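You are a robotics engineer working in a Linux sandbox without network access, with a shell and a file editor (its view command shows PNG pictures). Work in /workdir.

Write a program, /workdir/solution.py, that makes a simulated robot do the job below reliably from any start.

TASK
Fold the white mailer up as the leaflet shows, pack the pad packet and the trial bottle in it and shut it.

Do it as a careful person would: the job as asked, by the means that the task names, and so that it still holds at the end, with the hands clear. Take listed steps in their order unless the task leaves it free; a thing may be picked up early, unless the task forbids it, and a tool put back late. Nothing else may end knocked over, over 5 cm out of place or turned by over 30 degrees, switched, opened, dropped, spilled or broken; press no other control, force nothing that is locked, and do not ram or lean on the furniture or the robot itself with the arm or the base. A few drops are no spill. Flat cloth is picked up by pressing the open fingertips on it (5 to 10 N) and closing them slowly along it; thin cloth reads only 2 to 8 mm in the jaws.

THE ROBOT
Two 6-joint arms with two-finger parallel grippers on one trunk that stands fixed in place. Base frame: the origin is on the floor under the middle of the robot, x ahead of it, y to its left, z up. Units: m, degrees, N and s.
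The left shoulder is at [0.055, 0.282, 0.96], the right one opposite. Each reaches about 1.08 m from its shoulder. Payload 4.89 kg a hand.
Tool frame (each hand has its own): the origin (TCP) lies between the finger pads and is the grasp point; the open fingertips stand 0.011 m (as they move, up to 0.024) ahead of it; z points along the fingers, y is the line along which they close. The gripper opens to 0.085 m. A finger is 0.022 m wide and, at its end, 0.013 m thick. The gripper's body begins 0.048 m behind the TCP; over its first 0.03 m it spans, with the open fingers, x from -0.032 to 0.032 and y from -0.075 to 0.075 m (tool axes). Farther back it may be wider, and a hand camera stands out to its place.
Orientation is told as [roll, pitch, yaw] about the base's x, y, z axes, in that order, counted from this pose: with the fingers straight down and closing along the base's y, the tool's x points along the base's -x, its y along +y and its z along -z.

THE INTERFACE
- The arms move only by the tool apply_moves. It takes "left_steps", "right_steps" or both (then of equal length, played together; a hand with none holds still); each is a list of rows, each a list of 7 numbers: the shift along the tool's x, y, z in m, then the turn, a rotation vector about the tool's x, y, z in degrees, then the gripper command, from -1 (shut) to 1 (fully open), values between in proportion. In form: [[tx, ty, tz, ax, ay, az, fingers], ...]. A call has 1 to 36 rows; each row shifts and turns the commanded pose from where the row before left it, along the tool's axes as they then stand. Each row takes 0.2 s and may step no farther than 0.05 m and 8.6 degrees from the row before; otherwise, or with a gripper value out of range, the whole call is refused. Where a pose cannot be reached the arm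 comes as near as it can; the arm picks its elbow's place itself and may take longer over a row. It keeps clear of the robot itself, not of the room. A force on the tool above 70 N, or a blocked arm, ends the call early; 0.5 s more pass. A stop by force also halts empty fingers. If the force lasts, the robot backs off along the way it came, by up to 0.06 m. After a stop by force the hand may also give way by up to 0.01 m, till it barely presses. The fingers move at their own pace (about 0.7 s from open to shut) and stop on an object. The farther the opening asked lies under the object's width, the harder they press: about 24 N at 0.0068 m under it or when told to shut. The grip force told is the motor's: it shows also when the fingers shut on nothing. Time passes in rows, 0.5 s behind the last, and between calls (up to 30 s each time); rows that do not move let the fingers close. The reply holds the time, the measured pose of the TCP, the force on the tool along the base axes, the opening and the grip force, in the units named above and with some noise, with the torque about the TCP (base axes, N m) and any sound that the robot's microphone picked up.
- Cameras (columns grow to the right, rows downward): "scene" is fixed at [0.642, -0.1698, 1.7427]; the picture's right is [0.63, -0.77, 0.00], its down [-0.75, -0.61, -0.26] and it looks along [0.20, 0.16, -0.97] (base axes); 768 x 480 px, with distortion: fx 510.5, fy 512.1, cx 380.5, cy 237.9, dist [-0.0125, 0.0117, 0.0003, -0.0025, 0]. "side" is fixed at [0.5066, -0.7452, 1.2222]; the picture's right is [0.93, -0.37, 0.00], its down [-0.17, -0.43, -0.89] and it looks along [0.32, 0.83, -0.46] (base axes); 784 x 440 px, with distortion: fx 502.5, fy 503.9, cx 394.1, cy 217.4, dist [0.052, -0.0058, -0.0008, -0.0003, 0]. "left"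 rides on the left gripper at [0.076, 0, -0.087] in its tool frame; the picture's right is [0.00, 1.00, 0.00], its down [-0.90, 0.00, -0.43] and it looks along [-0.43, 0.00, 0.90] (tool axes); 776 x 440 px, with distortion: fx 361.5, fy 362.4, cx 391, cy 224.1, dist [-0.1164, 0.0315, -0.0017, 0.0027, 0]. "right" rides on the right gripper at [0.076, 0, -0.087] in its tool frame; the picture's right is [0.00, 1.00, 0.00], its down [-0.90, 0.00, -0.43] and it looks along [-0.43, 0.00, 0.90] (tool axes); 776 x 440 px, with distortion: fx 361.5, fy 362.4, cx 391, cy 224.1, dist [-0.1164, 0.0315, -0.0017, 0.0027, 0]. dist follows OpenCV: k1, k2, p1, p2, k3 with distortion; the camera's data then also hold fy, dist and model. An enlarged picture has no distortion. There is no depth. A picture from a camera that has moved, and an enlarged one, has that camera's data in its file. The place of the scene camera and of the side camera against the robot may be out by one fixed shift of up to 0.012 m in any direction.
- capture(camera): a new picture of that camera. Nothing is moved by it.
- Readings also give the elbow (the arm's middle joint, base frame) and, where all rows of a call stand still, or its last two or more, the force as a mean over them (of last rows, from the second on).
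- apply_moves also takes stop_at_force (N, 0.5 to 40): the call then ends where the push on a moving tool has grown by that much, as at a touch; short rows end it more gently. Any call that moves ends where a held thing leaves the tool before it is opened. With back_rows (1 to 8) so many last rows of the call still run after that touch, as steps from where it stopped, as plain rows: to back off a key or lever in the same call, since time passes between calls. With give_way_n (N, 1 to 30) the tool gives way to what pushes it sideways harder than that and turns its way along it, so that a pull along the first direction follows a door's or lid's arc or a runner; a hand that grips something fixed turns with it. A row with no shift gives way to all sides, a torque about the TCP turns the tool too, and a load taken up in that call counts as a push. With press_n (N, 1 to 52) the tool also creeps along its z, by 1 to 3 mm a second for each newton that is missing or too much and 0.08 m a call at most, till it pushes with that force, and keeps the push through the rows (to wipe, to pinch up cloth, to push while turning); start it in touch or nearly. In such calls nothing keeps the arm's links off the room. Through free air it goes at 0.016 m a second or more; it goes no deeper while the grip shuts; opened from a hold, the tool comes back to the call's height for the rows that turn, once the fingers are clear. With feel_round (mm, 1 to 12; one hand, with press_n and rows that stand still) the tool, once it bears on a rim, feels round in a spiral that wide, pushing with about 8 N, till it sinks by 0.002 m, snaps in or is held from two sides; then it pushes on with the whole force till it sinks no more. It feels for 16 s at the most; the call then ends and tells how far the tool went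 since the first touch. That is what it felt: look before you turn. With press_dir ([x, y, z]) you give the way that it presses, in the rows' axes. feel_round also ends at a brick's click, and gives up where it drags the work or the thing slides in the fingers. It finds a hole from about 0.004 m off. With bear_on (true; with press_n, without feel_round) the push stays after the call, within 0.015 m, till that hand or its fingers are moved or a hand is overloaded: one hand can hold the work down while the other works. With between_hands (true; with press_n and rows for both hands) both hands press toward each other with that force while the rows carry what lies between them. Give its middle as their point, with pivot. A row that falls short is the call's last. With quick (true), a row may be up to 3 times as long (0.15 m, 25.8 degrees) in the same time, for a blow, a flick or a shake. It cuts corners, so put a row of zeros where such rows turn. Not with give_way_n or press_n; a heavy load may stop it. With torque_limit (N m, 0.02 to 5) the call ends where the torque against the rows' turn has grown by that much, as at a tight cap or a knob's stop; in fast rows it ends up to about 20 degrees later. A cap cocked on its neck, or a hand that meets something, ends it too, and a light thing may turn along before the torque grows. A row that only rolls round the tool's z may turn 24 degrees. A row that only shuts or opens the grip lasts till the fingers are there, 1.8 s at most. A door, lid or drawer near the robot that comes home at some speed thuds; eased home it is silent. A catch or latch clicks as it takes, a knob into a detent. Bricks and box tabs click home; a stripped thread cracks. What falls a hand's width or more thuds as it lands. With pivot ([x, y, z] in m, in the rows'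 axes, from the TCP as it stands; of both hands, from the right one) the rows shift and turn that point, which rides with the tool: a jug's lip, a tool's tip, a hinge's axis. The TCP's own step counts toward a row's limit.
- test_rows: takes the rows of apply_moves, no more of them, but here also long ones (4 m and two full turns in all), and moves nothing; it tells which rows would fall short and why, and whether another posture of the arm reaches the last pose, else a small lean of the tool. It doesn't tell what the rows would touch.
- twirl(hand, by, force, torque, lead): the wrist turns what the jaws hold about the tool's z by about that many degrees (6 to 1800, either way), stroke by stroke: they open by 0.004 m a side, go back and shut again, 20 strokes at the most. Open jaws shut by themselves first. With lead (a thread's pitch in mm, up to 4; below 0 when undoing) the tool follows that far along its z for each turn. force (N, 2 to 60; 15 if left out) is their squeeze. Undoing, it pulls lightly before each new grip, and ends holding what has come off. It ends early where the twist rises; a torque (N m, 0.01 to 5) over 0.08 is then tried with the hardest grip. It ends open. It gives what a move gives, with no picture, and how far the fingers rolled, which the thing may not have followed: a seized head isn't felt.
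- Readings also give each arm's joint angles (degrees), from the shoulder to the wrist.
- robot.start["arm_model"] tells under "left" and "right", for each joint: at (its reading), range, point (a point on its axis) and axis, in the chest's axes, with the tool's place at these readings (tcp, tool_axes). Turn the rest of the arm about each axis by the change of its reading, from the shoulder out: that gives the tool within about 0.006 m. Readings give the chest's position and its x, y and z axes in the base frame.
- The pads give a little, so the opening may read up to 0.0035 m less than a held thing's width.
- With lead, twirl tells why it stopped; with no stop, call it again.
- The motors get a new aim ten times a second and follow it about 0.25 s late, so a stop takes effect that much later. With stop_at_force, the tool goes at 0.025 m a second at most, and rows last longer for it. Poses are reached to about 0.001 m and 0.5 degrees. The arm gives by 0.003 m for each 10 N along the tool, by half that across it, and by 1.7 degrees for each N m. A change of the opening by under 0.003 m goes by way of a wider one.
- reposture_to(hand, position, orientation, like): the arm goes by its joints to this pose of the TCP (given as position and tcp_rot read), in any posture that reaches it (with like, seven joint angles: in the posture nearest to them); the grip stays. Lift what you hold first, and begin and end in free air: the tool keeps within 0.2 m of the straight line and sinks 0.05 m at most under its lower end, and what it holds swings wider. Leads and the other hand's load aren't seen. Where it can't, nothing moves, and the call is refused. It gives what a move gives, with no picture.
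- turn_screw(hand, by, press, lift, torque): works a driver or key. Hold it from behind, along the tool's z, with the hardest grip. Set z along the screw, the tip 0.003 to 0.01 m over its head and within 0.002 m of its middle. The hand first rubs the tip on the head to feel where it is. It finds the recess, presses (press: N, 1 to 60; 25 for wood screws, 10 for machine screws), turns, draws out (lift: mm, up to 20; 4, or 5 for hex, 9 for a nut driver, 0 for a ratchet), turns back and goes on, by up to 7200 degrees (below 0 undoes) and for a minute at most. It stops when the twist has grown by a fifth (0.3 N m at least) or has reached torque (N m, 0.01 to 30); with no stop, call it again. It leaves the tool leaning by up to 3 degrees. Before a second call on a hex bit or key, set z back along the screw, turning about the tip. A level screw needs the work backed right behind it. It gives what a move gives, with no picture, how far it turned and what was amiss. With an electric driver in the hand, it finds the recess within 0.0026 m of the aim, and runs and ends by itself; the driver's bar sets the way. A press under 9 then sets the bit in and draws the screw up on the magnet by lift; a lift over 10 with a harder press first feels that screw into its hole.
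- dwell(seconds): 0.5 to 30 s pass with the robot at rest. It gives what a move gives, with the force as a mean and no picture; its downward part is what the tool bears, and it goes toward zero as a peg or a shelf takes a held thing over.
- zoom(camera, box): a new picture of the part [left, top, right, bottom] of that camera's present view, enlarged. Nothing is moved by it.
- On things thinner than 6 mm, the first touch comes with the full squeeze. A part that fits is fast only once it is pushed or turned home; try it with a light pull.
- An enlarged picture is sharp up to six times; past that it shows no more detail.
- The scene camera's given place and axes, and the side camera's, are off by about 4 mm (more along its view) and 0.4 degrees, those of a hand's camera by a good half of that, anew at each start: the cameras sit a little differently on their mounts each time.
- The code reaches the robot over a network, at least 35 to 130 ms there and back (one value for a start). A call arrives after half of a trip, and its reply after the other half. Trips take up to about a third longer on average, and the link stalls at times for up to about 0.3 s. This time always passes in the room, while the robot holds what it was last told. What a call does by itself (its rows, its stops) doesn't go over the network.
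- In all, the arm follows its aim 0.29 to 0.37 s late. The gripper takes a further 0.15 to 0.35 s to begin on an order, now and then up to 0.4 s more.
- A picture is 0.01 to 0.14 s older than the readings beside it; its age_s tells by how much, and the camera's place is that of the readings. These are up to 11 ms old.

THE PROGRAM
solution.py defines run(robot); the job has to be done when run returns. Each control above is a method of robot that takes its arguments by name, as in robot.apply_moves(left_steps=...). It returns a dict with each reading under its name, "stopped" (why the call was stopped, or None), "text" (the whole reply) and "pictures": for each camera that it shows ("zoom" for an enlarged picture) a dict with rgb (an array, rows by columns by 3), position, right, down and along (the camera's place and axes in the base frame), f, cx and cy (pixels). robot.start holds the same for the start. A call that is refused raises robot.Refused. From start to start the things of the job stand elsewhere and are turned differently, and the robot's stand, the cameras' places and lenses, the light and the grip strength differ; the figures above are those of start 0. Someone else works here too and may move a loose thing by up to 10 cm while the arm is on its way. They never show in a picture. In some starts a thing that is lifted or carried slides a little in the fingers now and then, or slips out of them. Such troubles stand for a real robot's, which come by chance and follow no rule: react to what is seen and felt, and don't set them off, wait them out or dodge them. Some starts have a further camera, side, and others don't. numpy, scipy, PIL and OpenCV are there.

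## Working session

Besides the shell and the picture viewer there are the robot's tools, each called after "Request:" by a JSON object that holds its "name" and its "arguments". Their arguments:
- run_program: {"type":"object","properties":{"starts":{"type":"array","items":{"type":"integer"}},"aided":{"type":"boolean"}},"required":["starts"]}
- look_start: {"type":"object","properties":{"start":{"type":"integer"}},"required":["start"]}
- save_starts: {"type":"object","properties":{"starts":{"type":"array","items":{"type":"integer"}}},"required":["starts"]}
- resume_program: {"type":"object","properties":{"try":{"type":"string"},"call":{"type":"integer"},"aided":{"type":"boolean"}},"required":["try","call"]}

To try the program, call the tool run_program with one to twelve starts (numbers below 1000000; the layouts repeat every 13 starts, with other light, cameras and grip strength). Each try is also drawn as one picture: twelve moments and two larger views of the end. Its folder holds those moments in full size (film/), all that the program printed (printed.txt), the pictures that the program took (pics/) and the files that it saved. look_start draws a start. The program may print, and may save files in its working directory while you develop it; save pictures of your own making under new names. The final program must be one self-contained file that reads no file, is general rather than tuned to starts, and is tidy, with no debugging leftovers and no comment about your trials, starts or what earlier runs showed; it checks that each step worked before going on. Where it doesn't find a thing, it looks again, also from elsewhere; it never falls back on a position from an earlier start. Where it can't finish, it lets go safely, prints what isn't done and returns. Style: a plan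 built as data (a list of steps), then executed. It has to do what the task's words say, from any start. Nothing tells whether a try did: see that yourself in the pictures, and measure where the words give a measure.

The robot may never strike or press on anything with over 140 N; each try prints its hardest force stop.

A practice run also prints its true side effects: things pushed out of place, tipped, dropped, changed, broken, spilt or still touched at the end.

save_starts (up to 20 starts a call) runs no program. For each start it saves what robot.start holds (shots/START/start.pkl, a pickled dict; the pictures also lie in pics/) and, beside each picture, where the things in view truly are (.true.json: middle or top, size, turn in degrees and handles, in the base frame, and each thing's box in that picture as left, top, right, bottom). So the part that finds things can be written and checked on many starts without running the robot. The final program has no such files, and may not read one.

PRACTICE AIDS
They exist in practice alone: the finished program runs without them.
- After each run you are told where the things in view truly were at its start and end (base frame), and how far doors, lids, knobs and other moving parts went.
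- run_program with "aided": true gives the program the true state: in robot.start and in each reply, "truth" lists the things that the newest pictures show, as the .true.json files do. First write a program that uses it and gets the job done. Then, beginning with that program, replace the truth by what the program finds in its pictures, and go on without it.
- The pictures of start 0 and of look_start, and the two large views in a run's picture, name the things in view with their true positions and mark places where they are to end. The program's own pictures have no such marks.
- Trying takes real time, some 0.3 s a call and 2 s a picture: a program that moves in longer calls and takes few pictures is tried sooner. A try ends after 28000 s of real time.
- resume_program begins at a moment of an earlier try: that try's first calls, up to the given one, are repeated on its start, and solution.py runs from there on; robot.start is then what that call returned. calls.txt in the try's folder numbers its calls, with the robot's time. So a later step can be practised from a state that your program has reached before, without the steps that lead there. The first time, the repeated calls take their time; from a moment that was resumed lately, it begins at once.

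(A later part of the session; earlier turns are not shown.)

```bash
cd /workdir; ls; wc -l src/*.py harness.py; cat mk.sh; cat lg.sh
```

```text
__pycache__
dev.py
ex.py
exp.py
fits
harness.py
lg.sh
lsim.py
mk.sh
mont.py
pics
runs
shots
solution.py
src
src_v56
start0
states
states2
steps.py
t1.py
t2.py
t3.py
tmp
vis.py
work.py
  194 src/a_base.py
  219 src/b_vision.py
  128 src/c_arms.py
   52 src/d_align.py
  108 src/e_poses.py
  687 src/f_job.py
   51 src/g_plan.py
   97 harness.py
 1536 total
#!/bin/sh
# mk.sh final | dev [stop] [trace dict]
cd /workdir; cat src/*.py > work.py; cp work.py solution.py
if [ "$1" = dev ]; then echo "STOP=${2:-99}" >> solution.py; echo "TRACE={$3}" >> solution.py; cat harness.py >> solution.py; fi
python3 -m pyflakes work.py 2>/dev/null; python3 -c "import work"
#!/bin/sh
# lg.sh rundir [from-pattern]: compact log
awk '/^   fit #/{k=$2; if(k==last) next; last=k} {print}' runs/$1/printed.txt | sed -n "/${2:-== 0}/,\$p" | sed 's/stopped in row/row/; s/the force on the tool changed.*/touch/; s/; the commanded.*//; s/LBe=90 LFe=90 Liw=9[12] Low=90 Lwt=8[89]/Lok/; s/Riw=9[12] Row=90 Rwt=8[89]/Rok/; s/ drift.* w / w /; s/back wall/B/' | cut -c1-${3:-170}
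```

```bash
cd /workdir; cat src/a_base.py src/c_arms.py
```

```text
"""Fold a mailer from its flat blank, pack two things in it and shut it.

Lengths are in mm and angles in degrees. Moves at the mailer are given in its own
frame: u to its right, v from the front wall toward the lid, z up from the table.
"""
import re
from collections import namedtuple

import cv2
import numpy as np
from scipy.optimize import least_squares
from scipy.spatial.transform import Rotation

SIDE = {"left": -1, "right": 1}
OTHER = {"left": "right", "right": "left"}
UP = np.array([0.0, 0.0, 1.0])


class Trouble(Exception):
    """A step did not come out as it should."""


# ---------------------------------------------------------------- geometry

def vec(*values):
    return np.array(values, float)


def cos(angle):
    return np.cos(np.radians(angle))


def sin(angle):
    return np.sin(np.radians(angle))


def unit(vector):
    return np.asarray(vector, float) / np.linalg.norm(vector)


def turn(axis, angle):
    return Rotation.from_rotvec(unit(axis) * np.radians(angle)).as_matrix()


def wrap(angle):
    return (angle + 180) % 360 - 180


def span(first, last, step):
    """Evenly spaced values from first to last, at most step apart."""
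    return np.linspace(first, last, int(np.ceil(abs(last - first) / step)) + 1)


def fingertip_lead(width):
    """How far the fingertips stand ahead of the TCP; the fingers swing on links."""
    return np.sqrt(57.5 ** 2 - (width / 2 - 5.7) ** 2) - 33


class Pose(namedtuple("Pose", "point axes width")):
    """A hand's TCP, its tool axes (columns) and its opening."""

    def moved(self, shift):
        return self._replace(point=self.point + shift)

    def raised(self, height):
        return self.moved(UP * height)

    def backed(self, distance):
        return self.moved(-self.axes[:, 2] * distance)

    def opened(self, width):
        return self._replace(width=width)

    def swung(self, pivot, rotation):
        return Pose(pivot + rotation @ (self.point - pivot), rotation @ self.axes, self.width)


class Frame:
    """A frame placed in the base frame; it lies level until it is swung."""

    def __init__(self, x, y, z, yaw):
        self.origin, self.yaw, self.axes = vec(x, y, z), yaw, turn(UP, yaw)

    def swung(self, pivot, rotation):
        frame = Frame(*(pivot + rotation @ (self.origin - pivot)), self.yaw)
        frame.axes = rotation @ self.axes
        return frame

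    def point(self, local):
        return self.origin + np.asarray(local, float) @ self.axes.T

    def local(self, point):
        return (point - self.origin) @ self.axes

    def way(self, *local):
        return self.axes @ vec(*local)

    def pose(self, tip, along=(0, 0, -1), camera=(0, -1, 0), width=0, offset=(0, 0, 0)):
        """The pose with the fingertips' middle (plus offset, in tool axes) at tip."""
        z = unit(along)
        y = unit(np.cross(z, camera))
        axes = self.axes @ np.column_stack([np.cross(y, z), y, z])
        return Pose(self.point(tip) - axes @ (UP * fingertip_lead(width) + offset), axes, width)


# ---------------------------------------------------------------- the mailer

CARD = 1.5
HALF_WIDTH, HALF_DEPTH, WALL_HEIGHT, LID_DEPTH = 85.5, 53.5, 63.9, 104.8
FRONT_HALF, LID_HALF = 83.4, 77.5
BALANCE_POINT = vec(0, 56, 0)
GOODS = {"pad packet": (80, 55), "trial bottle": (95, 46)}
GOODS_HEIGHT = 20

Panel = namedtuple("Panel", "parent hinge axis outline")


def oblong(u0, u1, v0, v1):
    return [(u0, v0), (u1, v0), (u1, v1), (u0, v1)]


def arc(u, v, radius, first, last):
    return [(u + radius * cos(a), v + radius * sin(a)) for a in span(first, last, 22.5)]


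def blank_panels():
    """The panels of the flat blank, each after the one it hangs on."""
    ear = [(83.4, 55), (129, 55), (133, 59), (133, 100), (108, 113.7), (83.4, 115.5)]
    wing = [(77.5, 120), (88, 121.5), (98, 126), (108, 133), (121, 147), (133.3, 163),
            (133.3, 197.5), (77.5, 217)]
    inner = [(154.8, 51.5), (216.5, 48.2), (216.5, 38), (217.9, 37.9), (217.9, 19.1), (216.5, 19)]
    front = [(83.4, -117.2), (83.4, -53.5), (-83.4, -53.5), (-83.4, -117.2)] + arc(0, -117.2, 10.5, 180, 0)
    flap = [(-73.3, 222.2), (73.3, 222.2)] + arc(51.3, 258.5, 22, 0, 90) + arc(-51.3, 258.5, 22, 90, 180)
    panels = {
        "base": Panel(None, None, None, oblong(-85.5, 85.5, -53.5, 53.5)),
        "front wall": Panel("base", (0, -53.5, 0), (-1, 0, 0), front),
        "back wall": Panel("base", (0, 53.5, 0), (1, 0, 0), oblong(-83.4, 83.4, 53.5, 117.4)),
        "lid": Panel("back wall", (0, 117.4, 0), (1, 0, 0), oblong(-77.5, 77.5, 117.4, 222.2)),
        "flap": Panel("lid", (0, 222.2, 0), (1, 0, 0), flap),
    }
    for side, s in SIDE.items():
        for name, parent, outline in (
                ("front ear", "front wall", [(u, -v) for u, v in ear]),
                ("back ear", "back wall", ear),
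                ("wing", "lid", wing),
                ("outer wall", "base", oblong(85.5, 149.9, -54.3, 54.3)),
                ("wall top", f"{side} outer wall", oblong(149.9, 154.8, -52, 52)),
                ("inner wall", f"{side} wall top", inner + [(u, -v) for u, v in inner[::-1]])):
            panels[f"{side} {name}"] = Panel(
                parent, (s * outline[0][0], 0, 0), (0, -s, 0), [(s * u, v) for u, v in outline])
    return panels


def rim_of(outline, spacing=4):
    """Points along an outline, and the outward normal at each."""
    corners = np.array([(u, v, 0.0) for u, v in outline])
    if cv2.contourArea(corners[:, :2].astype(np.float32), True) < 0:
        corners = corners[::-1]
    points, normals = [], []
    for a, b in zip(corners, np.roll(corners, -1, 0)):
        count = int(np.ceil(np.linalg.norm(b - a) / spacing))
        points += [a + (b - a) * (i + 0.5) / count for i in range(count)]
        normals += [unit(np.cross(b - a, UP))] * count
    return np.array(points), np.array(normals)


PANELS = blank_panels()
RIMS = {name: rim_of(panel.outline) for name, panel in PANELS.items()}


def frame_of(state):
    return Frame(state["x"], state["y"], state["z"], state["yaw"])


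def shift_between(a, b):
    """How far a side wall's crease lies apart in two states, at most."""
    creases = [(-HALF_WIDTH, 0, 0), (HALF_WIDTH, 0, 0)]
    return np.linalg.norm(frame_of(a).point(creases) - frame_of(b).point(creases), axis=1).max()


def place_panels(state):
    """Each panel's (rotation, shift) for a state: the mailer's place and its hinge angles."""
    frame = frame_of(state)
    placed = {"base": (frame.axes, frame.point(UP * CARD / 2))}
    for name, panel in PANELS.items():
        if panel.parent:
            axes, shift = placed[panel.parent]
            if state.get(name):
                fold = turn(panel.axis, state[name])
                axes, shift = axes @ fold, shift + axes @ (panel.hinge - fold @ panel.hinge)
            placed[name] = axes, shift
    return placed


# ---------------------------------------------------------------- the arms

FINGERS_DOWN = np.diag([-1.0, 1.0, -1.0])
FULL_OPENING = 85
ROWS_PER_CALL = 36
STIFFNESS = 2.7  # N per mm that an arm gives


def untwisted(along):
    """The tool axes that result from leaning the fingers from straight down to this direction."""
    lean = np.arccos(np.clip(-along[2], -1, 1))
    return Rotation.from_rotvec(np.cross(-UP, along) / np.sinc(lean / np.pi)).as_matrix() @ FINGERS_DOWN


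def twist_of(hand, axes):
    """The tool's twist about its fingers, counted within the range of the last joint."""
    x, y, _ = untwisted(axes[:, 2]).T @ axes[:, 0]
    middle = -35 * SIDE[hand]
    return middle + wrap(np.degrees(np.arctan2(y, x)) - middle)


def rotation_between(a, b):
    return np.degrees(Rotation.from_matrix(a.T @ b).as_rotvec())


def between(hand, a, b, step, bend):
    """Poses from a to b, at most step and bend apart."""
    count = max(1, int(np.ceil(np.linalg.norm(b.point - a.point) / step)))
    twists = twist_of(hand, a.axes), twist_of(hand, b.axes)
    while True:
        shares = np.linspace(0, 1, count + 1)
        axes = [untwisted(unit((1 - k) * a.axes[:, 2] + k * b.axes[:, 2]))
                @ turn(UP, np.interp(k, (0, 1), twists)) for k in shares]
        widest = max(np.linalg.norm(rotation_between(*pair)) for pair in zip(axes, axes[1:]))
        if widest <= bend:
            return [Pose(a.point + k * (b.point - a.point), r, b.width) for k, r in zip(shares, axes)][1:]
        count = int(np.ceil(count * widest / bend))


def from_shoulder(hand, points):
    """The level way to points from the axis of that arm's first joint."""
    return (points - vec(60, -420 * SIDE[hand], 0)) * (1, 1, 0)


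def reach_of(hand, points):
    return np.linalg.norm(from_shoulder(hand, points), axis=-1)


class Arms:
    """Moves the hands through poses and keeps the latest readings."""

    def __init__(self, robot):
        self.robot, self.reading, self.heard = robot, robot.start, ""
        self.aim = {hand: self.measured(hand) for hand in SIDE}
        self.aim_weight = dict.fromkeys(SIDE, 50)

    def measured(self, hand):
        turned = Rotation.from_euler("xyz", self.reading[f"{hand}_tcp_rot"], degrees=True)
        return Pose(vec(*self.reading[f"{hand}_position"]) * 1000, turned.as_matrix() @ FINGERS_DOWN,
                    self.width(hand))

    def width(self, hand):
        return self.reading[f"{hand}_width"] * 1000

    def force(self, hand):
        return vec(*self.reading[f"{hand}_ft_force"])

    def wait(self, seconds):
        self.reading = self.robot.dwell(seconds=seconds)

    def capture(self, *cameras):
        return [Picture(camera, self.robot.capture(camera=camera)["pictures"][camera]) for camera in cameras]

    def move(self, hand, *poses, **options):
        return self.together({hand: poses}, **options)

    def together(self, routes, step=45, bend=8, **options):
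        """Move each hand through its poses, all at once. Tell whether a touch ended the move."""
        paths = {}
        for hand, poses in routes.items():
            paths[hand] = [self.aim[hand]]
            for pose in poses:
                paths[hand] += between(hand, paths[hand][-1], pose, step, bend)
        length = max(map(len, paths.values()), default=0)
        paths = {hand: path[1:] + path[-1:] * (length - len(path)) for hand, path in paths.items()}
        for first in range(0, length - 1, ROWS_PER_CALL):
            stop = self.send({hand: path[first:first + ROWS_PER_CALL] for hand, path in paths.items()}, options)
            if stop and "held thing" in stop:
                row = first + int(re.search(r"row (\d+)", stop).group(1)) - 1
                return self.together({hand: path[row:] for hand, path in paths.items()}, step, bend, **options)
            if stop and "stop_at_force" not in options:
                raise Trouble(f"a move was stopped: {stop}")
            if stop:
                return True
        return False

    def send(self, paths, options):
        """One call of apply_moves; gives the reason if it was stopped."""
        rows = {f"{hand}_steps": [
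            [*map(float, (b.point - a.point) @ a.axes / 1000), *map(float, rotation_between(a.axes, b.axes)),
             float(np.clip(2 * b.width / FULL_OPENING - 1, -1, 1))]
            for a, b in zip([self.aim[hand]] + path, path)] for hand, path in paths.items()}
        self.reading = reply = self.robot.apply_moves(**rows, **options)
        self.heard += reply.get("heard") or ""
        short = any("out of reach" in key for key in reply)
        for hand, path in paths.items():
            self.track(hand, path[-1], short or reply["stopped"] or "press_n" in options)
        if short:
            raise Trouble("a pose is out of reach")
        return reply["stopped"]

    def track(self, hand, aim, interrupted):
        """Keep up with the commanded pose. After an interruption it is averaged anew from readings."""
        if interrupted:
            self.aim_weight[hand] = 0
        if interrupted or np.linalg.norm(self.force(hand)) < 2.5:
            self.aim_weight[hand] += 1
            measured, gain = self.measured(hand), 1 / self.aim_weight[hand]
            nudge = Rotation.from_rotvec(np.radians(rotation_between(aim.axes, measured.axes)) * gain)
            aim = Pose(aim.point + (measured.point - aim.point) * gain, aim.axes @ nudge.as_matrix(), aim.width)
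        self.aim[hand] = aim

    def grip(self, hand, width):
        """Set the opening and let the fingers get there."""
        self.move(hand, *[self.aim[hand].opened(width)] * 3)
        return self.width(hand)
```

```bash
cd /workdir; cat src/b_vision.py src/d_align.py src/e_poses.py
```

```text
# ---------------------------------------------------------------- seeing

TABLE_GUESS = 740
MAP_CORNER, MAP_CELL, MAP_SHAPE = vec(300, -760), 2, (520, 760)


class Picture:
    """A camera picture, with maps of what looks like the table and what like paper."""

    def __init__(self, camera, data):
        self.camera, self.data = camera, data
        self.place = np.array(data["position"]) * 1000
        self.axes = np.array([data["right"], data["down"], data["along"]], float)
        rgb = cv2.GaussianBlur(np.asarray(data["rgb"], np.float32), (0, 0), 0.7)
        warmth = np.log((rgb[..., 0] + 2) / (rgb[..., 2] + 2))
        lit = rgb[..., 0] > 60
        brown = np.clip((warmth - np.percentile(warmth[lit], 92) + 0.5) / 0.3, 0, 1)
        self.brown = (brown * (rgb[..., 0] > 35)).astype(np.float32)
        self.light = rgb[..., 2] / np.median(rgb[..., 2][self.brown > 0.9])
        self.paper = (1 - self.brown) * np.clip((self.light - 1) / 0.6, 0, 1)
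        self.backdrop = np.maximum(lit, brown * (rgb[..., 0] > 15)).astype(np.float32)

    def project(self, points, state):
        """Pixels of base-frame points; the state holds each camera's mounting error."""
        error = vec(*(state.get((self.camera, i), 0) for i in range(6)))
        local = (points - self.place) @ self.axes.T - error[:3]
        local = local - np.cross(np.radians(error[3:]), local)
        depth = np.maximum(local[..., 2], 1)
        x, y = np.clip(local[..., 0] / depth, -2, 2), np.clip(local[..., 1] / depth, -2, 2)
        k1, k2, p1, p2, k3 = self.data.get("dist", np.zeros(5))
        r = x * x + y * y
        bend = 1 + r * (k1 + r * (k2 + r * k3))
        x, y = (x * bend + 2 * p1 * x * y + p2 * (r + 2 * x * x),
                y * bend + p1 * (r + 2 * y * y) + 2 * p2 * x * y)
        return np.stack([self.data["cx"] + self.data["f"] * x,
                         self.data["cy"] + self.data.get("fy", self.data["f"]) * y], -1)

    def scale(self, points):
        """Pixels per mm at these points."""
        return self.data["f"] / np.linalg.norm(points - self.place, axis=-1)

    def shows(self, pixels, margin=4):
        return ((pixels > margin) & (pixels < vec(*self.light.shape[::-1]) - 1 - margin)).all(-1)

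    @staticmethod
    def sample(layer, pixels):
        grid = pixels.reshape(len(pixels), -1, 2).astype(np.float32)
        return cv2.remap(layer, grid, None, cv2.INTER_LINEAR).reshape(pixels.shape[:-1])

    def from_above(self, layer, height, state):
        """A layer laid out on a level map at that height; rows run along x, columns along y."""
        cells = MAP_CORNER + np.moveaxis(np.indices(MAP_SHAPE), 0, -1) * MAP_CELL
        return self.sample(layer, self.project(np.dstack([cells, np.full(MAP_SHAPE, height)]), state))

    def find_steps(self, layer, pixels, normals, reach):
        """Along each normal, where the layer drops most steeply, and by how much."""
        offsets = np.arange(-np.ceil(reach) - 2, np.ceil(reach) + 2.1, 0.5)
        profile = self.sample(layer, pixels[:, None] + normals[:, None] * offsets[:, None])
        drop = profile[:, :-4] - profile[:, 4:]
        best = drop[:, 1:-1].argmax(1) + 1
        before, peak, after = (drop[np.arange(len(best)), best + i] for i in (-1, 0, 1))
        finer = np.clip((after - before) / np.maximum(4 * peak - 2 * before - 2 * after, 1e-6), -0.5, 0.5)
        return pixels + normals * (offsets[best + 2] + finer / 2)[:, None], peak


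def rim_points(picture, placed):
    """The rims of all panels, on the faces that the camera sees, and their outward normals."""
    points, normals = [], []
    for name, (axes, shift) in placed.items():
        face = axes[:, 2] * np.sign((picture.place - shift) @ axes[:, 2]) * CARD / 2
        points.append(RIMS[name][0] @ axes.T + shift + face)
        normals.append(RIMS[name][1] @ axes.T)
    return np.concatenate(points), np.concatenate(normals)


RIM_OWNER = np.concatenate([[name] * len(RIMS[name][0]) for name in PANELS])


def fill_panels(shape, pixels):
    """A mask of the panels, given the pixel of each rim point."""
    mask = np.zeros(shape, np.float32)
    for name in PANELS:
        cv2.fillPoly(mask, [np.round(pixels[RIM_OWNER == name] * 8).astype(np.int32)], 1, shift=3)
    return mask


def silhouette(picture, state):
    return fill_panels(picture.light.shape, picture.project(rim_points(picture, place_panels(state))[0], state))


def match_outline(picture, state, reach):
    """Pair the mailer's expected silhouette with paper edges within reach (mm).

    Gives the rim points' indices, the edges' pixels and normals, and which of them were found.
    """
    points, outward = rim_points(picture, place_panels(state))
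    pixels = picture.project(points, state)
    tangent = np.concatenate([np.gradient(pixels[RIM_OWNER == name], axis=0) for name in PANELS])
    normals = tangent[:, ::-1] * (1, -1) / (np.linalg.norm(tangent, axis=1)[:, None] + 1e-9)
    normals *= np.sign(((picture.project(points + outward, state) - pixels) * normals).sum(1))[:, None]
    cover = fill_panels(picture.light.shape, pixels)
    index = np.flatnonzero(picture.shows(pixels, 8)
                           & (picture.sample(cover, pixels + 3 * normals) < 0.01)
                           & (picture.sample(cover, pixels + 6 * normals) < 0.01)
                           & (picture.sample(cover, pixels - 3 * normals) > 0.99))
    if not len(index):
        return index, np.zeros((0, 2)), np.zeros((0, 2)), np.zeros(0, bool)
    normals = normals[index]
    edges, drop = picture.find_steps(
        picture.light, pixels[index], normals, max(2, reach * np.median(picture.scale(points[index]))))
    inside, outside = edges - 3 * normals, edges + 4 * normals
    found = ((drop > 0.15) & picture.shows(edges) & (picture.sample(picture.backdrop, outside) > 0.8)
             & (picture.sample(picture.brown, inside) < 0.6) & (picture.sample(picture.light, inside) > 0.8))
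    return index, edges, normals, found


def fit_mailer(pictures, state, spread, reaches=(10, 5, 2.5, 1.5)):
    """Fit the state's entries named in spread (their expected errors) to the pictures.

    Gives the new state and the share of the expected silhouette that the pictures bear out.
    """
    prior, sigma = vec(*(state.get(key, 0) for key in spread)), vec(*spread.values())
    values = prior

    def misses(values):
        trial = {**state, **dict(zip(spread, values))}
        placed = place_panels(trial)
        return np.concatenate([
            ((picture.project(rim_points(picture, placed)[0][index], trial) - edges) * normals).sum(1)[found]
            for picture, (index, edges, normals, found) in zip(pictures, matches)])

    for reach in reaches:
        matches = [match_outline(picture, state, reach) for picture in pictures]
        soft = 0.3 + reach / 5
        for _ in range(3):
            miss = misses(values)
            slope = np.column_stack([misses(values + step) - miss for step in np.diag(sigma) * 0.01]) * 100
            weighted = slope.T / (1 + (miss / soft) ** 2)
            values = values - sigma * np.linalg.solve(
                weighted @ slope + np.eye(len(sigma)), weighted @ miss + (values - prior) / sigma)
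        state = {**state, **dict(zip(spread, values))}
    expected = sum(len(match[0]) for match in matches)
    return state, (abs(misses(values)) < 1.5).sum() / max(expected, 60)


def search_mailer(picture, state, yaws):
    """The place and the yaw at which the mailer's silhouette fits the paper in a picture best."""
    cell, radius, border = 2 * MAP_CELL, 70, 24
    evidence = np.pad(picture.from_above(picture.paper - picture.brown, state["z"], state)[::2, ::2], border)
    best = (-np.inf,)
    for yaw in yaws:
        trial = {**state, "yaw": yaw}
        middle = frame_of(trial).point(BALANCE_POINT)
        points = rim_points(picture, place_panels(trial))[0] - picture.place
        cast = picture.place + points * (middle[2] - picture.place[2]) / points[:, 2:]
        shape = fill_panels((2 * radius + 1,) * 2, (cast - middle)[:, 1::-1] / cell + radius)
        ring = cv2.dilate(shape, np.ones((11, 11))) - shape
        score = cv2.matchTemplate(evidence, shape / shape.sum() - ring / ring.sum(), cv2.TM_CCORR)
        spot = MAP_CORNER + (vec(*np.unravel_index(score.argmax(), score.shape)) + radius - border) * cell
        best = max(best, (score.max(), yaw, *(spot - middle[:2] + (state["x"], state["y"]))))
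    return {**state, "yaw": best[1], "x": best[2], "y": best[3]}


def paper_share(picture, state, angles, edge):
    """How much of the table (beyond x = edge) paper hides where panels would stick out at these hinge angles."""
    extra = silhouette(picture, {**state, **angles}) > cv2.dilate(silhouette(picture, state), np.ones((7, 7)))
    beyond = int((edge - MAP_CORNER[0]) / MAP_CELL) + 5
    paper, table = (picture.from_above(layer * extra, state["z"], state)[beyond:].sum()
                    for layer in (picture.paper, picture.brown))
    return paper / max(paper + table, 1)


def detail_inside(picture, state, hand):
    """How much fine detail shows in that hand's half of the open box. Its bare floor has next to none."""
    spots = [(SIDE[hand] * u, v, GOODS_HEIGHT) for u in span(12, 60, 2) for v in span(-36, 36, 2)]
    detail = abs(picture.light / cv2.GaussianBlur(picture.light + 1e-3, (0, 0), 4) - 1)
    return picture.sample(detail, picture.project(frame_of(state).point(spots), state)).mean()


def find_edge(pictures, state):
    """The table's front edge: its x at y = 0 and its slant. None if too little of it shows."""
    steps = 0
    for picture in pictures:
        behind, before = (cv2.blur(picture.from_above(layer, state["z"], state), (1, 5))
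                          for layer in (picture.brown, 1 - picture.brown))
        steps = steps + np.roll(behind, -3, 0) * np.roll(before, 3, 0)
    best = (0,)
    for slant in span(-8, 8, 0.5):
        slope = np.tan(np.radians(slant))
        shear = np.array([[1, 0, 0], [slope, 1, slope * MAP_CORNER[1] / MAP_CELL]])
        lengths = cv2.warpAffine(steps, shear, MAP_SHAPE[::-1]).sum(1) * MAP_CELL
        best = max(best, (lengths.max(), MAP_CORNER[0] + lengths.argmax() * MAP_CELL, slant))
    return best[1:] if best[0] > 250 else None


def find_goods(picture, state):
    """The things to be packed that lie free on the table, by name, each as a frame with u along it."""
    height = state["z"] + GOODS_HEIGHT / 2
    known = np.maximum(picture.brown, cv2.dilate(silhouette(picture, state), np.ones((5, 5))))
    table = picture.from_above(known, height, state)
    things = cv2.morphologyEx((table < 0.5).astype(np.uint8), cv2.MORPH_OPEN, np.ones((3, 3)))
    found = {}
    for contour in cv2.findContours(things, cv2.RETR_LIST, cv2.CHAIN_APPROX_NONE)[0]:
        cells = contour[:, 0, ::-1]
        if not 2500 < cv2.contourArea(contour) * MAP_CELL ** 2 < 9000 or cv2.contourArea(contour, True) > 0:
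            continue
        points = np.column_stack([MAP_CORNER + cells * MAP_CELL, np.full(len(cells), height)])
        _, (a, b), yaw = cv2.minAreaRect(points[:, :2].astype(np.float32))
        frame = Frame(0, 0, state["z"], yaw if a > b else yaw + 90)
        bounds = np.percentile(frame.local(points), (3, 97), axis=0)
        sight = bounds - frame.local(picture.place)
        bounds += vec(1, -1)[:, None] * (abs(sight / sight[:, 2:]) * GOODS_HEIGHT * 0.35 - MAP_CELL / 2)
        middle, size = frame.point(bounds.mean(0)), (bounds[1] - bounds[0])[:2]
        misfit, name = min((np.linalg.norm(size - wanted), name) for name, wanted in GOODS.items())
        if misfit < found.get(name, (14,))[0]:
            found[name] = misfit, Frame(*middle[:2], state["z"], frame.yaw)
    return {name: frame for name, (_, frame) in found.items()}


# ---------------------------------------------------------------- laying the blank ready

WORK_DEPTH = 64


def pressing_spots():
    """Points (u, v, 0) well inside the blank."""
    card = np.zeros((600, 600), np.uint8)
    for panel in PANELS.values():
        cv2.fillPoly(card, [np.round(np.array(panel.outline)[:, ::-1] + 300).astype(np.int32)], 1)
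    room = cv2.distanceTransform(cv2.morphologyEx(card, cv2.MORPH_CLOSE, np.ones((3, 3))), cv2.DIST_L2, 5)
    return np.array([(u, v, 0) for u in range(-175, 176, 25) for v in range(-80, 246, 25)
                     if room[u + 300, v + 300] > 28])


def plan_drag(blank, bench, obstacles):
    """Plan one drag of the blank toward the bench's frame, by a fingertip of each hand pressed on it.

    Gives the two fingertips' paths as complex numbers in the bench's frame, or None.
    """
    def flat(points):
        local = bench.local(points)
        return local[..., 0] + 1j * local[..., 1]

    def reachable(hand, points):
        reach = reach_of(hand, bench.point(np.stack([points.real, points.imag, 0 * points.real], -1)))
        return ((reach < 890) & (points.imag > 25 - WORK_DEPTH)).all(0)

    middle = flat(blank.point(BALANCE_POINT))
    spots = flat(blank.point(pressing_spots())) - middle
    rim = flat(blank.point(np.concatenate([points[::4] for points, _ in RIMS.values()]))) - middle
    whole_turn, whole_shift = wrap(bench.yaw - blank.yaw), BALANCE_POINT[1] * 1j - middle
    turns = {np.clip(whole_turn, -limit, limit) for limit in (90, 75, 60, 45, 30, 15, 0)}
    choices = [(angle, whole_shift * share) for angle in turns for share in (1, 0.6, 0.3, 0)]
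    for angle, shift in sorted(choices, key=lambda choice: -2 * abs(choice[0]) - abs(choice[1]))[:-1]:
        shares = np.linspace(0, 1, 2 + int(abs(angle) / 6 + abs(shift) / 25))[:, None]
        spin, place = np.exp(1j * np.radians(angle) * shares), middle + shift * shares
        swept, paths = place + spin * rim, place + spin * spots
        gaps = [abs(swept - flat(obstacle)).min(1) for obstacle in obstacles] + [490 - WORK_DEPTH - swept.imag.max(1)]
        if any(gap.min() < min(70, gap[0] - 1) for gap in gaps):
            continue
        left, right = paths[:, reachable("left", paths), None], paths[:, None, reachable("right", paths)]
        slant = abs(np.angle(right - left, deg=True)).max(0)
        apart = abs(right - left)[0]
        cost = abs((left + right)[0] / 2 - middle) + abs(apart - 230) / 2 + slant
        cost[(slant > 48) | (apart < 200)] = np.inf
        if np.isfinite(cost).any():
            i, j = np.unravel_index(cost.argmin(), cost.shape)
            return left[:, i, 0], right[:, 0, j]
    return None


# ---------------------------------------------------------------- poses at the mailer

RIDGE = 6.5
LID_RESTING, LID_HALFWAY, LID_AJAR = 52, 45, 27


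def outward(hand):
    return SIDE[hand], 0, 0


def watch_pose(box, hand, v=0):
    """Above and beside the mailer, from where the hand's camera shows all of it."""
    return box.pose((SIDE[hand] * 185, v, 245), camera=outward(hand), width=FULL_OPENING)


def front_wall_pose(box, hand, roll=0, elevation=90, u=52):
    """Pinching the front wall, with the base rolled up about its back crease."""
    s = SIDE[hand]
    crease = vec(s * u, HALF_DEPTH * (1 - 2 * cos(roll)), CARD / 2 + 2 * HALF_DEPTH * sin(roll))
    wall = vec(0, -cos(elevation), sin(elevation))
    return box.pose(crease + 30 * wall, -wall * cos(20) - vec(s * sin(20), 0, 0), outward(hand))


def back_ear_pose(box, hand, angle):
    """A fingertip low behind a back ear folded by angle, the hand leaning clear of the lid."""
    def by_angle(*values):
        return np.interp(angle, (0, 60, 100, 160), values)

    s, twist = SIDE[hand], by_angle(0, 25, 70, 90)
    ear, behind = vec(s * cos(angle), -sin(angle), 0), vec(s * sin(angle), cos(angle), 0)
    tip = (vec(s * FRONT_HALF, HALF_DEPTH, by_angle(16, 14, 10, 7))
           + by_angle(40, 38, 35, 33) * ear + by_angle(14, 14, 13, 12) * behind)
    along = -s * by_angle(0.85, 0.8, 0.45, 0.2), by_angle(0, 0.05, 0.25, 0.36), -1
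    return box.pose(tip, along, (s * cos(twist), -sin(twist), 0))


def front_ear_pose(box, hand, angle):
    """A fingertip behind a front ear folded by angle, its leading corner near the ear's end."""
    s, lever = SIDE[hand], np.interp(angle, (0, 80), (50, 33))
    ear, behind = vec(s * cos(angle), sin(angle), 0), vec(s * sin(angle), -cos(angle), 0)
    room = CARD / 2 + 11 * abs(behind[1]) + 13 * abs(behind[0])
    return box.pose(vec(s * FRONT_HALF, -HALF_DEPTH, 22) + lever * ear + room * behind, (-s * 0.15, 0, -1))


def standing_lid_pose(box, hand, angle, u):
    """A fingertip behind the wing of a lid that stands in line with the back wall at angle."""
    s = SIDE[hand]
    return box.pose((s * u, HALF_DEPTH + 125 * cos(angle) + 9, 125 * sin(angle)), (-s * 1.2, -0.1, -1), outward(hand))


def inner_finger_pose(box, hand, u, z, lean, width, v=-4, pitch=0):
    """At a side wall, by the tip of the finger nearer the middle; the hand leans outward."""
    s = SIDE[hand]
    across = vec(s * cos(lean), 0, -sin(lean))
    return box.pose(vec(s * u, v, z) + across * width / 2, (-s * sin(lean), pitch, -cos(lean)), width=width)


def outer_finger_pose(box, hand, z, lean, width):
    """At a side wall, with the outer finger's tip on the upright wall's face."""
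    return inner_finger_pose(box, hand, 86.3 - width * cos(lean), z + width * sin(lean), lean, width)


def astride_pose(box, hand, u, z, lean):
    """At a side wall: the inner fingertip at u and z, the outer one keeping the wall upright."""
    return inner_finger_pose(box, hand, u, z, lean, (86.3 - u) / cos(lean))


class Lid:
    """The lid raised by angle from shut, on a back wall that is folded up by wall."""

    def __init__(self, box, angle, wall):
        self.box, self.angle = box, angle
        self.hinge = vec(0, HALF_DEPTH + WALL_HEIGHT * cos(wall), CARD / 2 + WALL_HEIGHT * sin(wall))
        self.along, self.inward = vec(0, -cos(angle), sin(angle)), vec(0, -sin(angle), -cos(angle))

    def point(self, u, along, inward=0):
        return self.hinge + vec(u, 0, 0) + along * self.along + inward * self.inward

    def wing_pose(self, hand, fold, lever=38, along=64):
        """A fingertip on the outside of a wing folded by that angle."""
        s = SIDE[hand]
        wing = vec(s * cos(fold), 0, 0) + sin(fold) * self.inward
        outside = vec(s * sin(fold), 0, 0) - cos(fold) * self.inward
        room = CARD / 2 + np.interp(fold, (0, 45, 90, 130), (13, 7, 2, 5))
        tip = self.point(s * LID_HALF, along) + lever * wing + room * outside - 6 * UP
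        return self.box.pose(tip, (-s * cos(20), 0, -sin(20)), UP)

    def pinch_pose(self, hand, width=5.5, u=56, along=55, gap=0):
        """The jaws round the lid's side, one pad at gap from its outer face."""
        side = vec(*outward(hand))
        across = sin(3) * side + cos(3) * self.inward
        fingers = cos(35) * (sin(3) * self.inward - cos(3) * side) - sin(35) * self.along
        tip = self.point(SIDE[hand] * u, along, -CARD / 2 - gap) + across * width / 2
        return self.box.pose(tip, fingers, self.along, width)

    def flap_pose(self, hand, fold, lever):
        """A fingertip's rounded corner on the outside of the flap folded by that angle."""
        slope, lean = self.angle - fold, np.interp(fold, (0, 40), (0, 30))
        flap, outside = vec(0, -cos(slope), sin(slope)), vec(0, sin(slope), cos(slope))
        tip = self.point(SIDE[hand] * 10, LID_DEPTH) + lever * flap + (5 + CARD / 2) * outside
        return self.box.pose(tip, (0, sin(lean), -cos(lean)), offset=(np.interp(fold, (0, 40), (6, -6)), 0, -5))

    def press_pose(self, hand):
        """A fingertip's rounded corner on the middle of the lid, the hand leaning back and outward."""
        s = SIDE[hand]
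        tip = self.point(s * 5, 58, -6.5 - CARD / 2)
        return self.box.pose(tip, (-s * 0.3, -0.25, -1), (0, 1, 0), offset=(-6, 0, -5))
```

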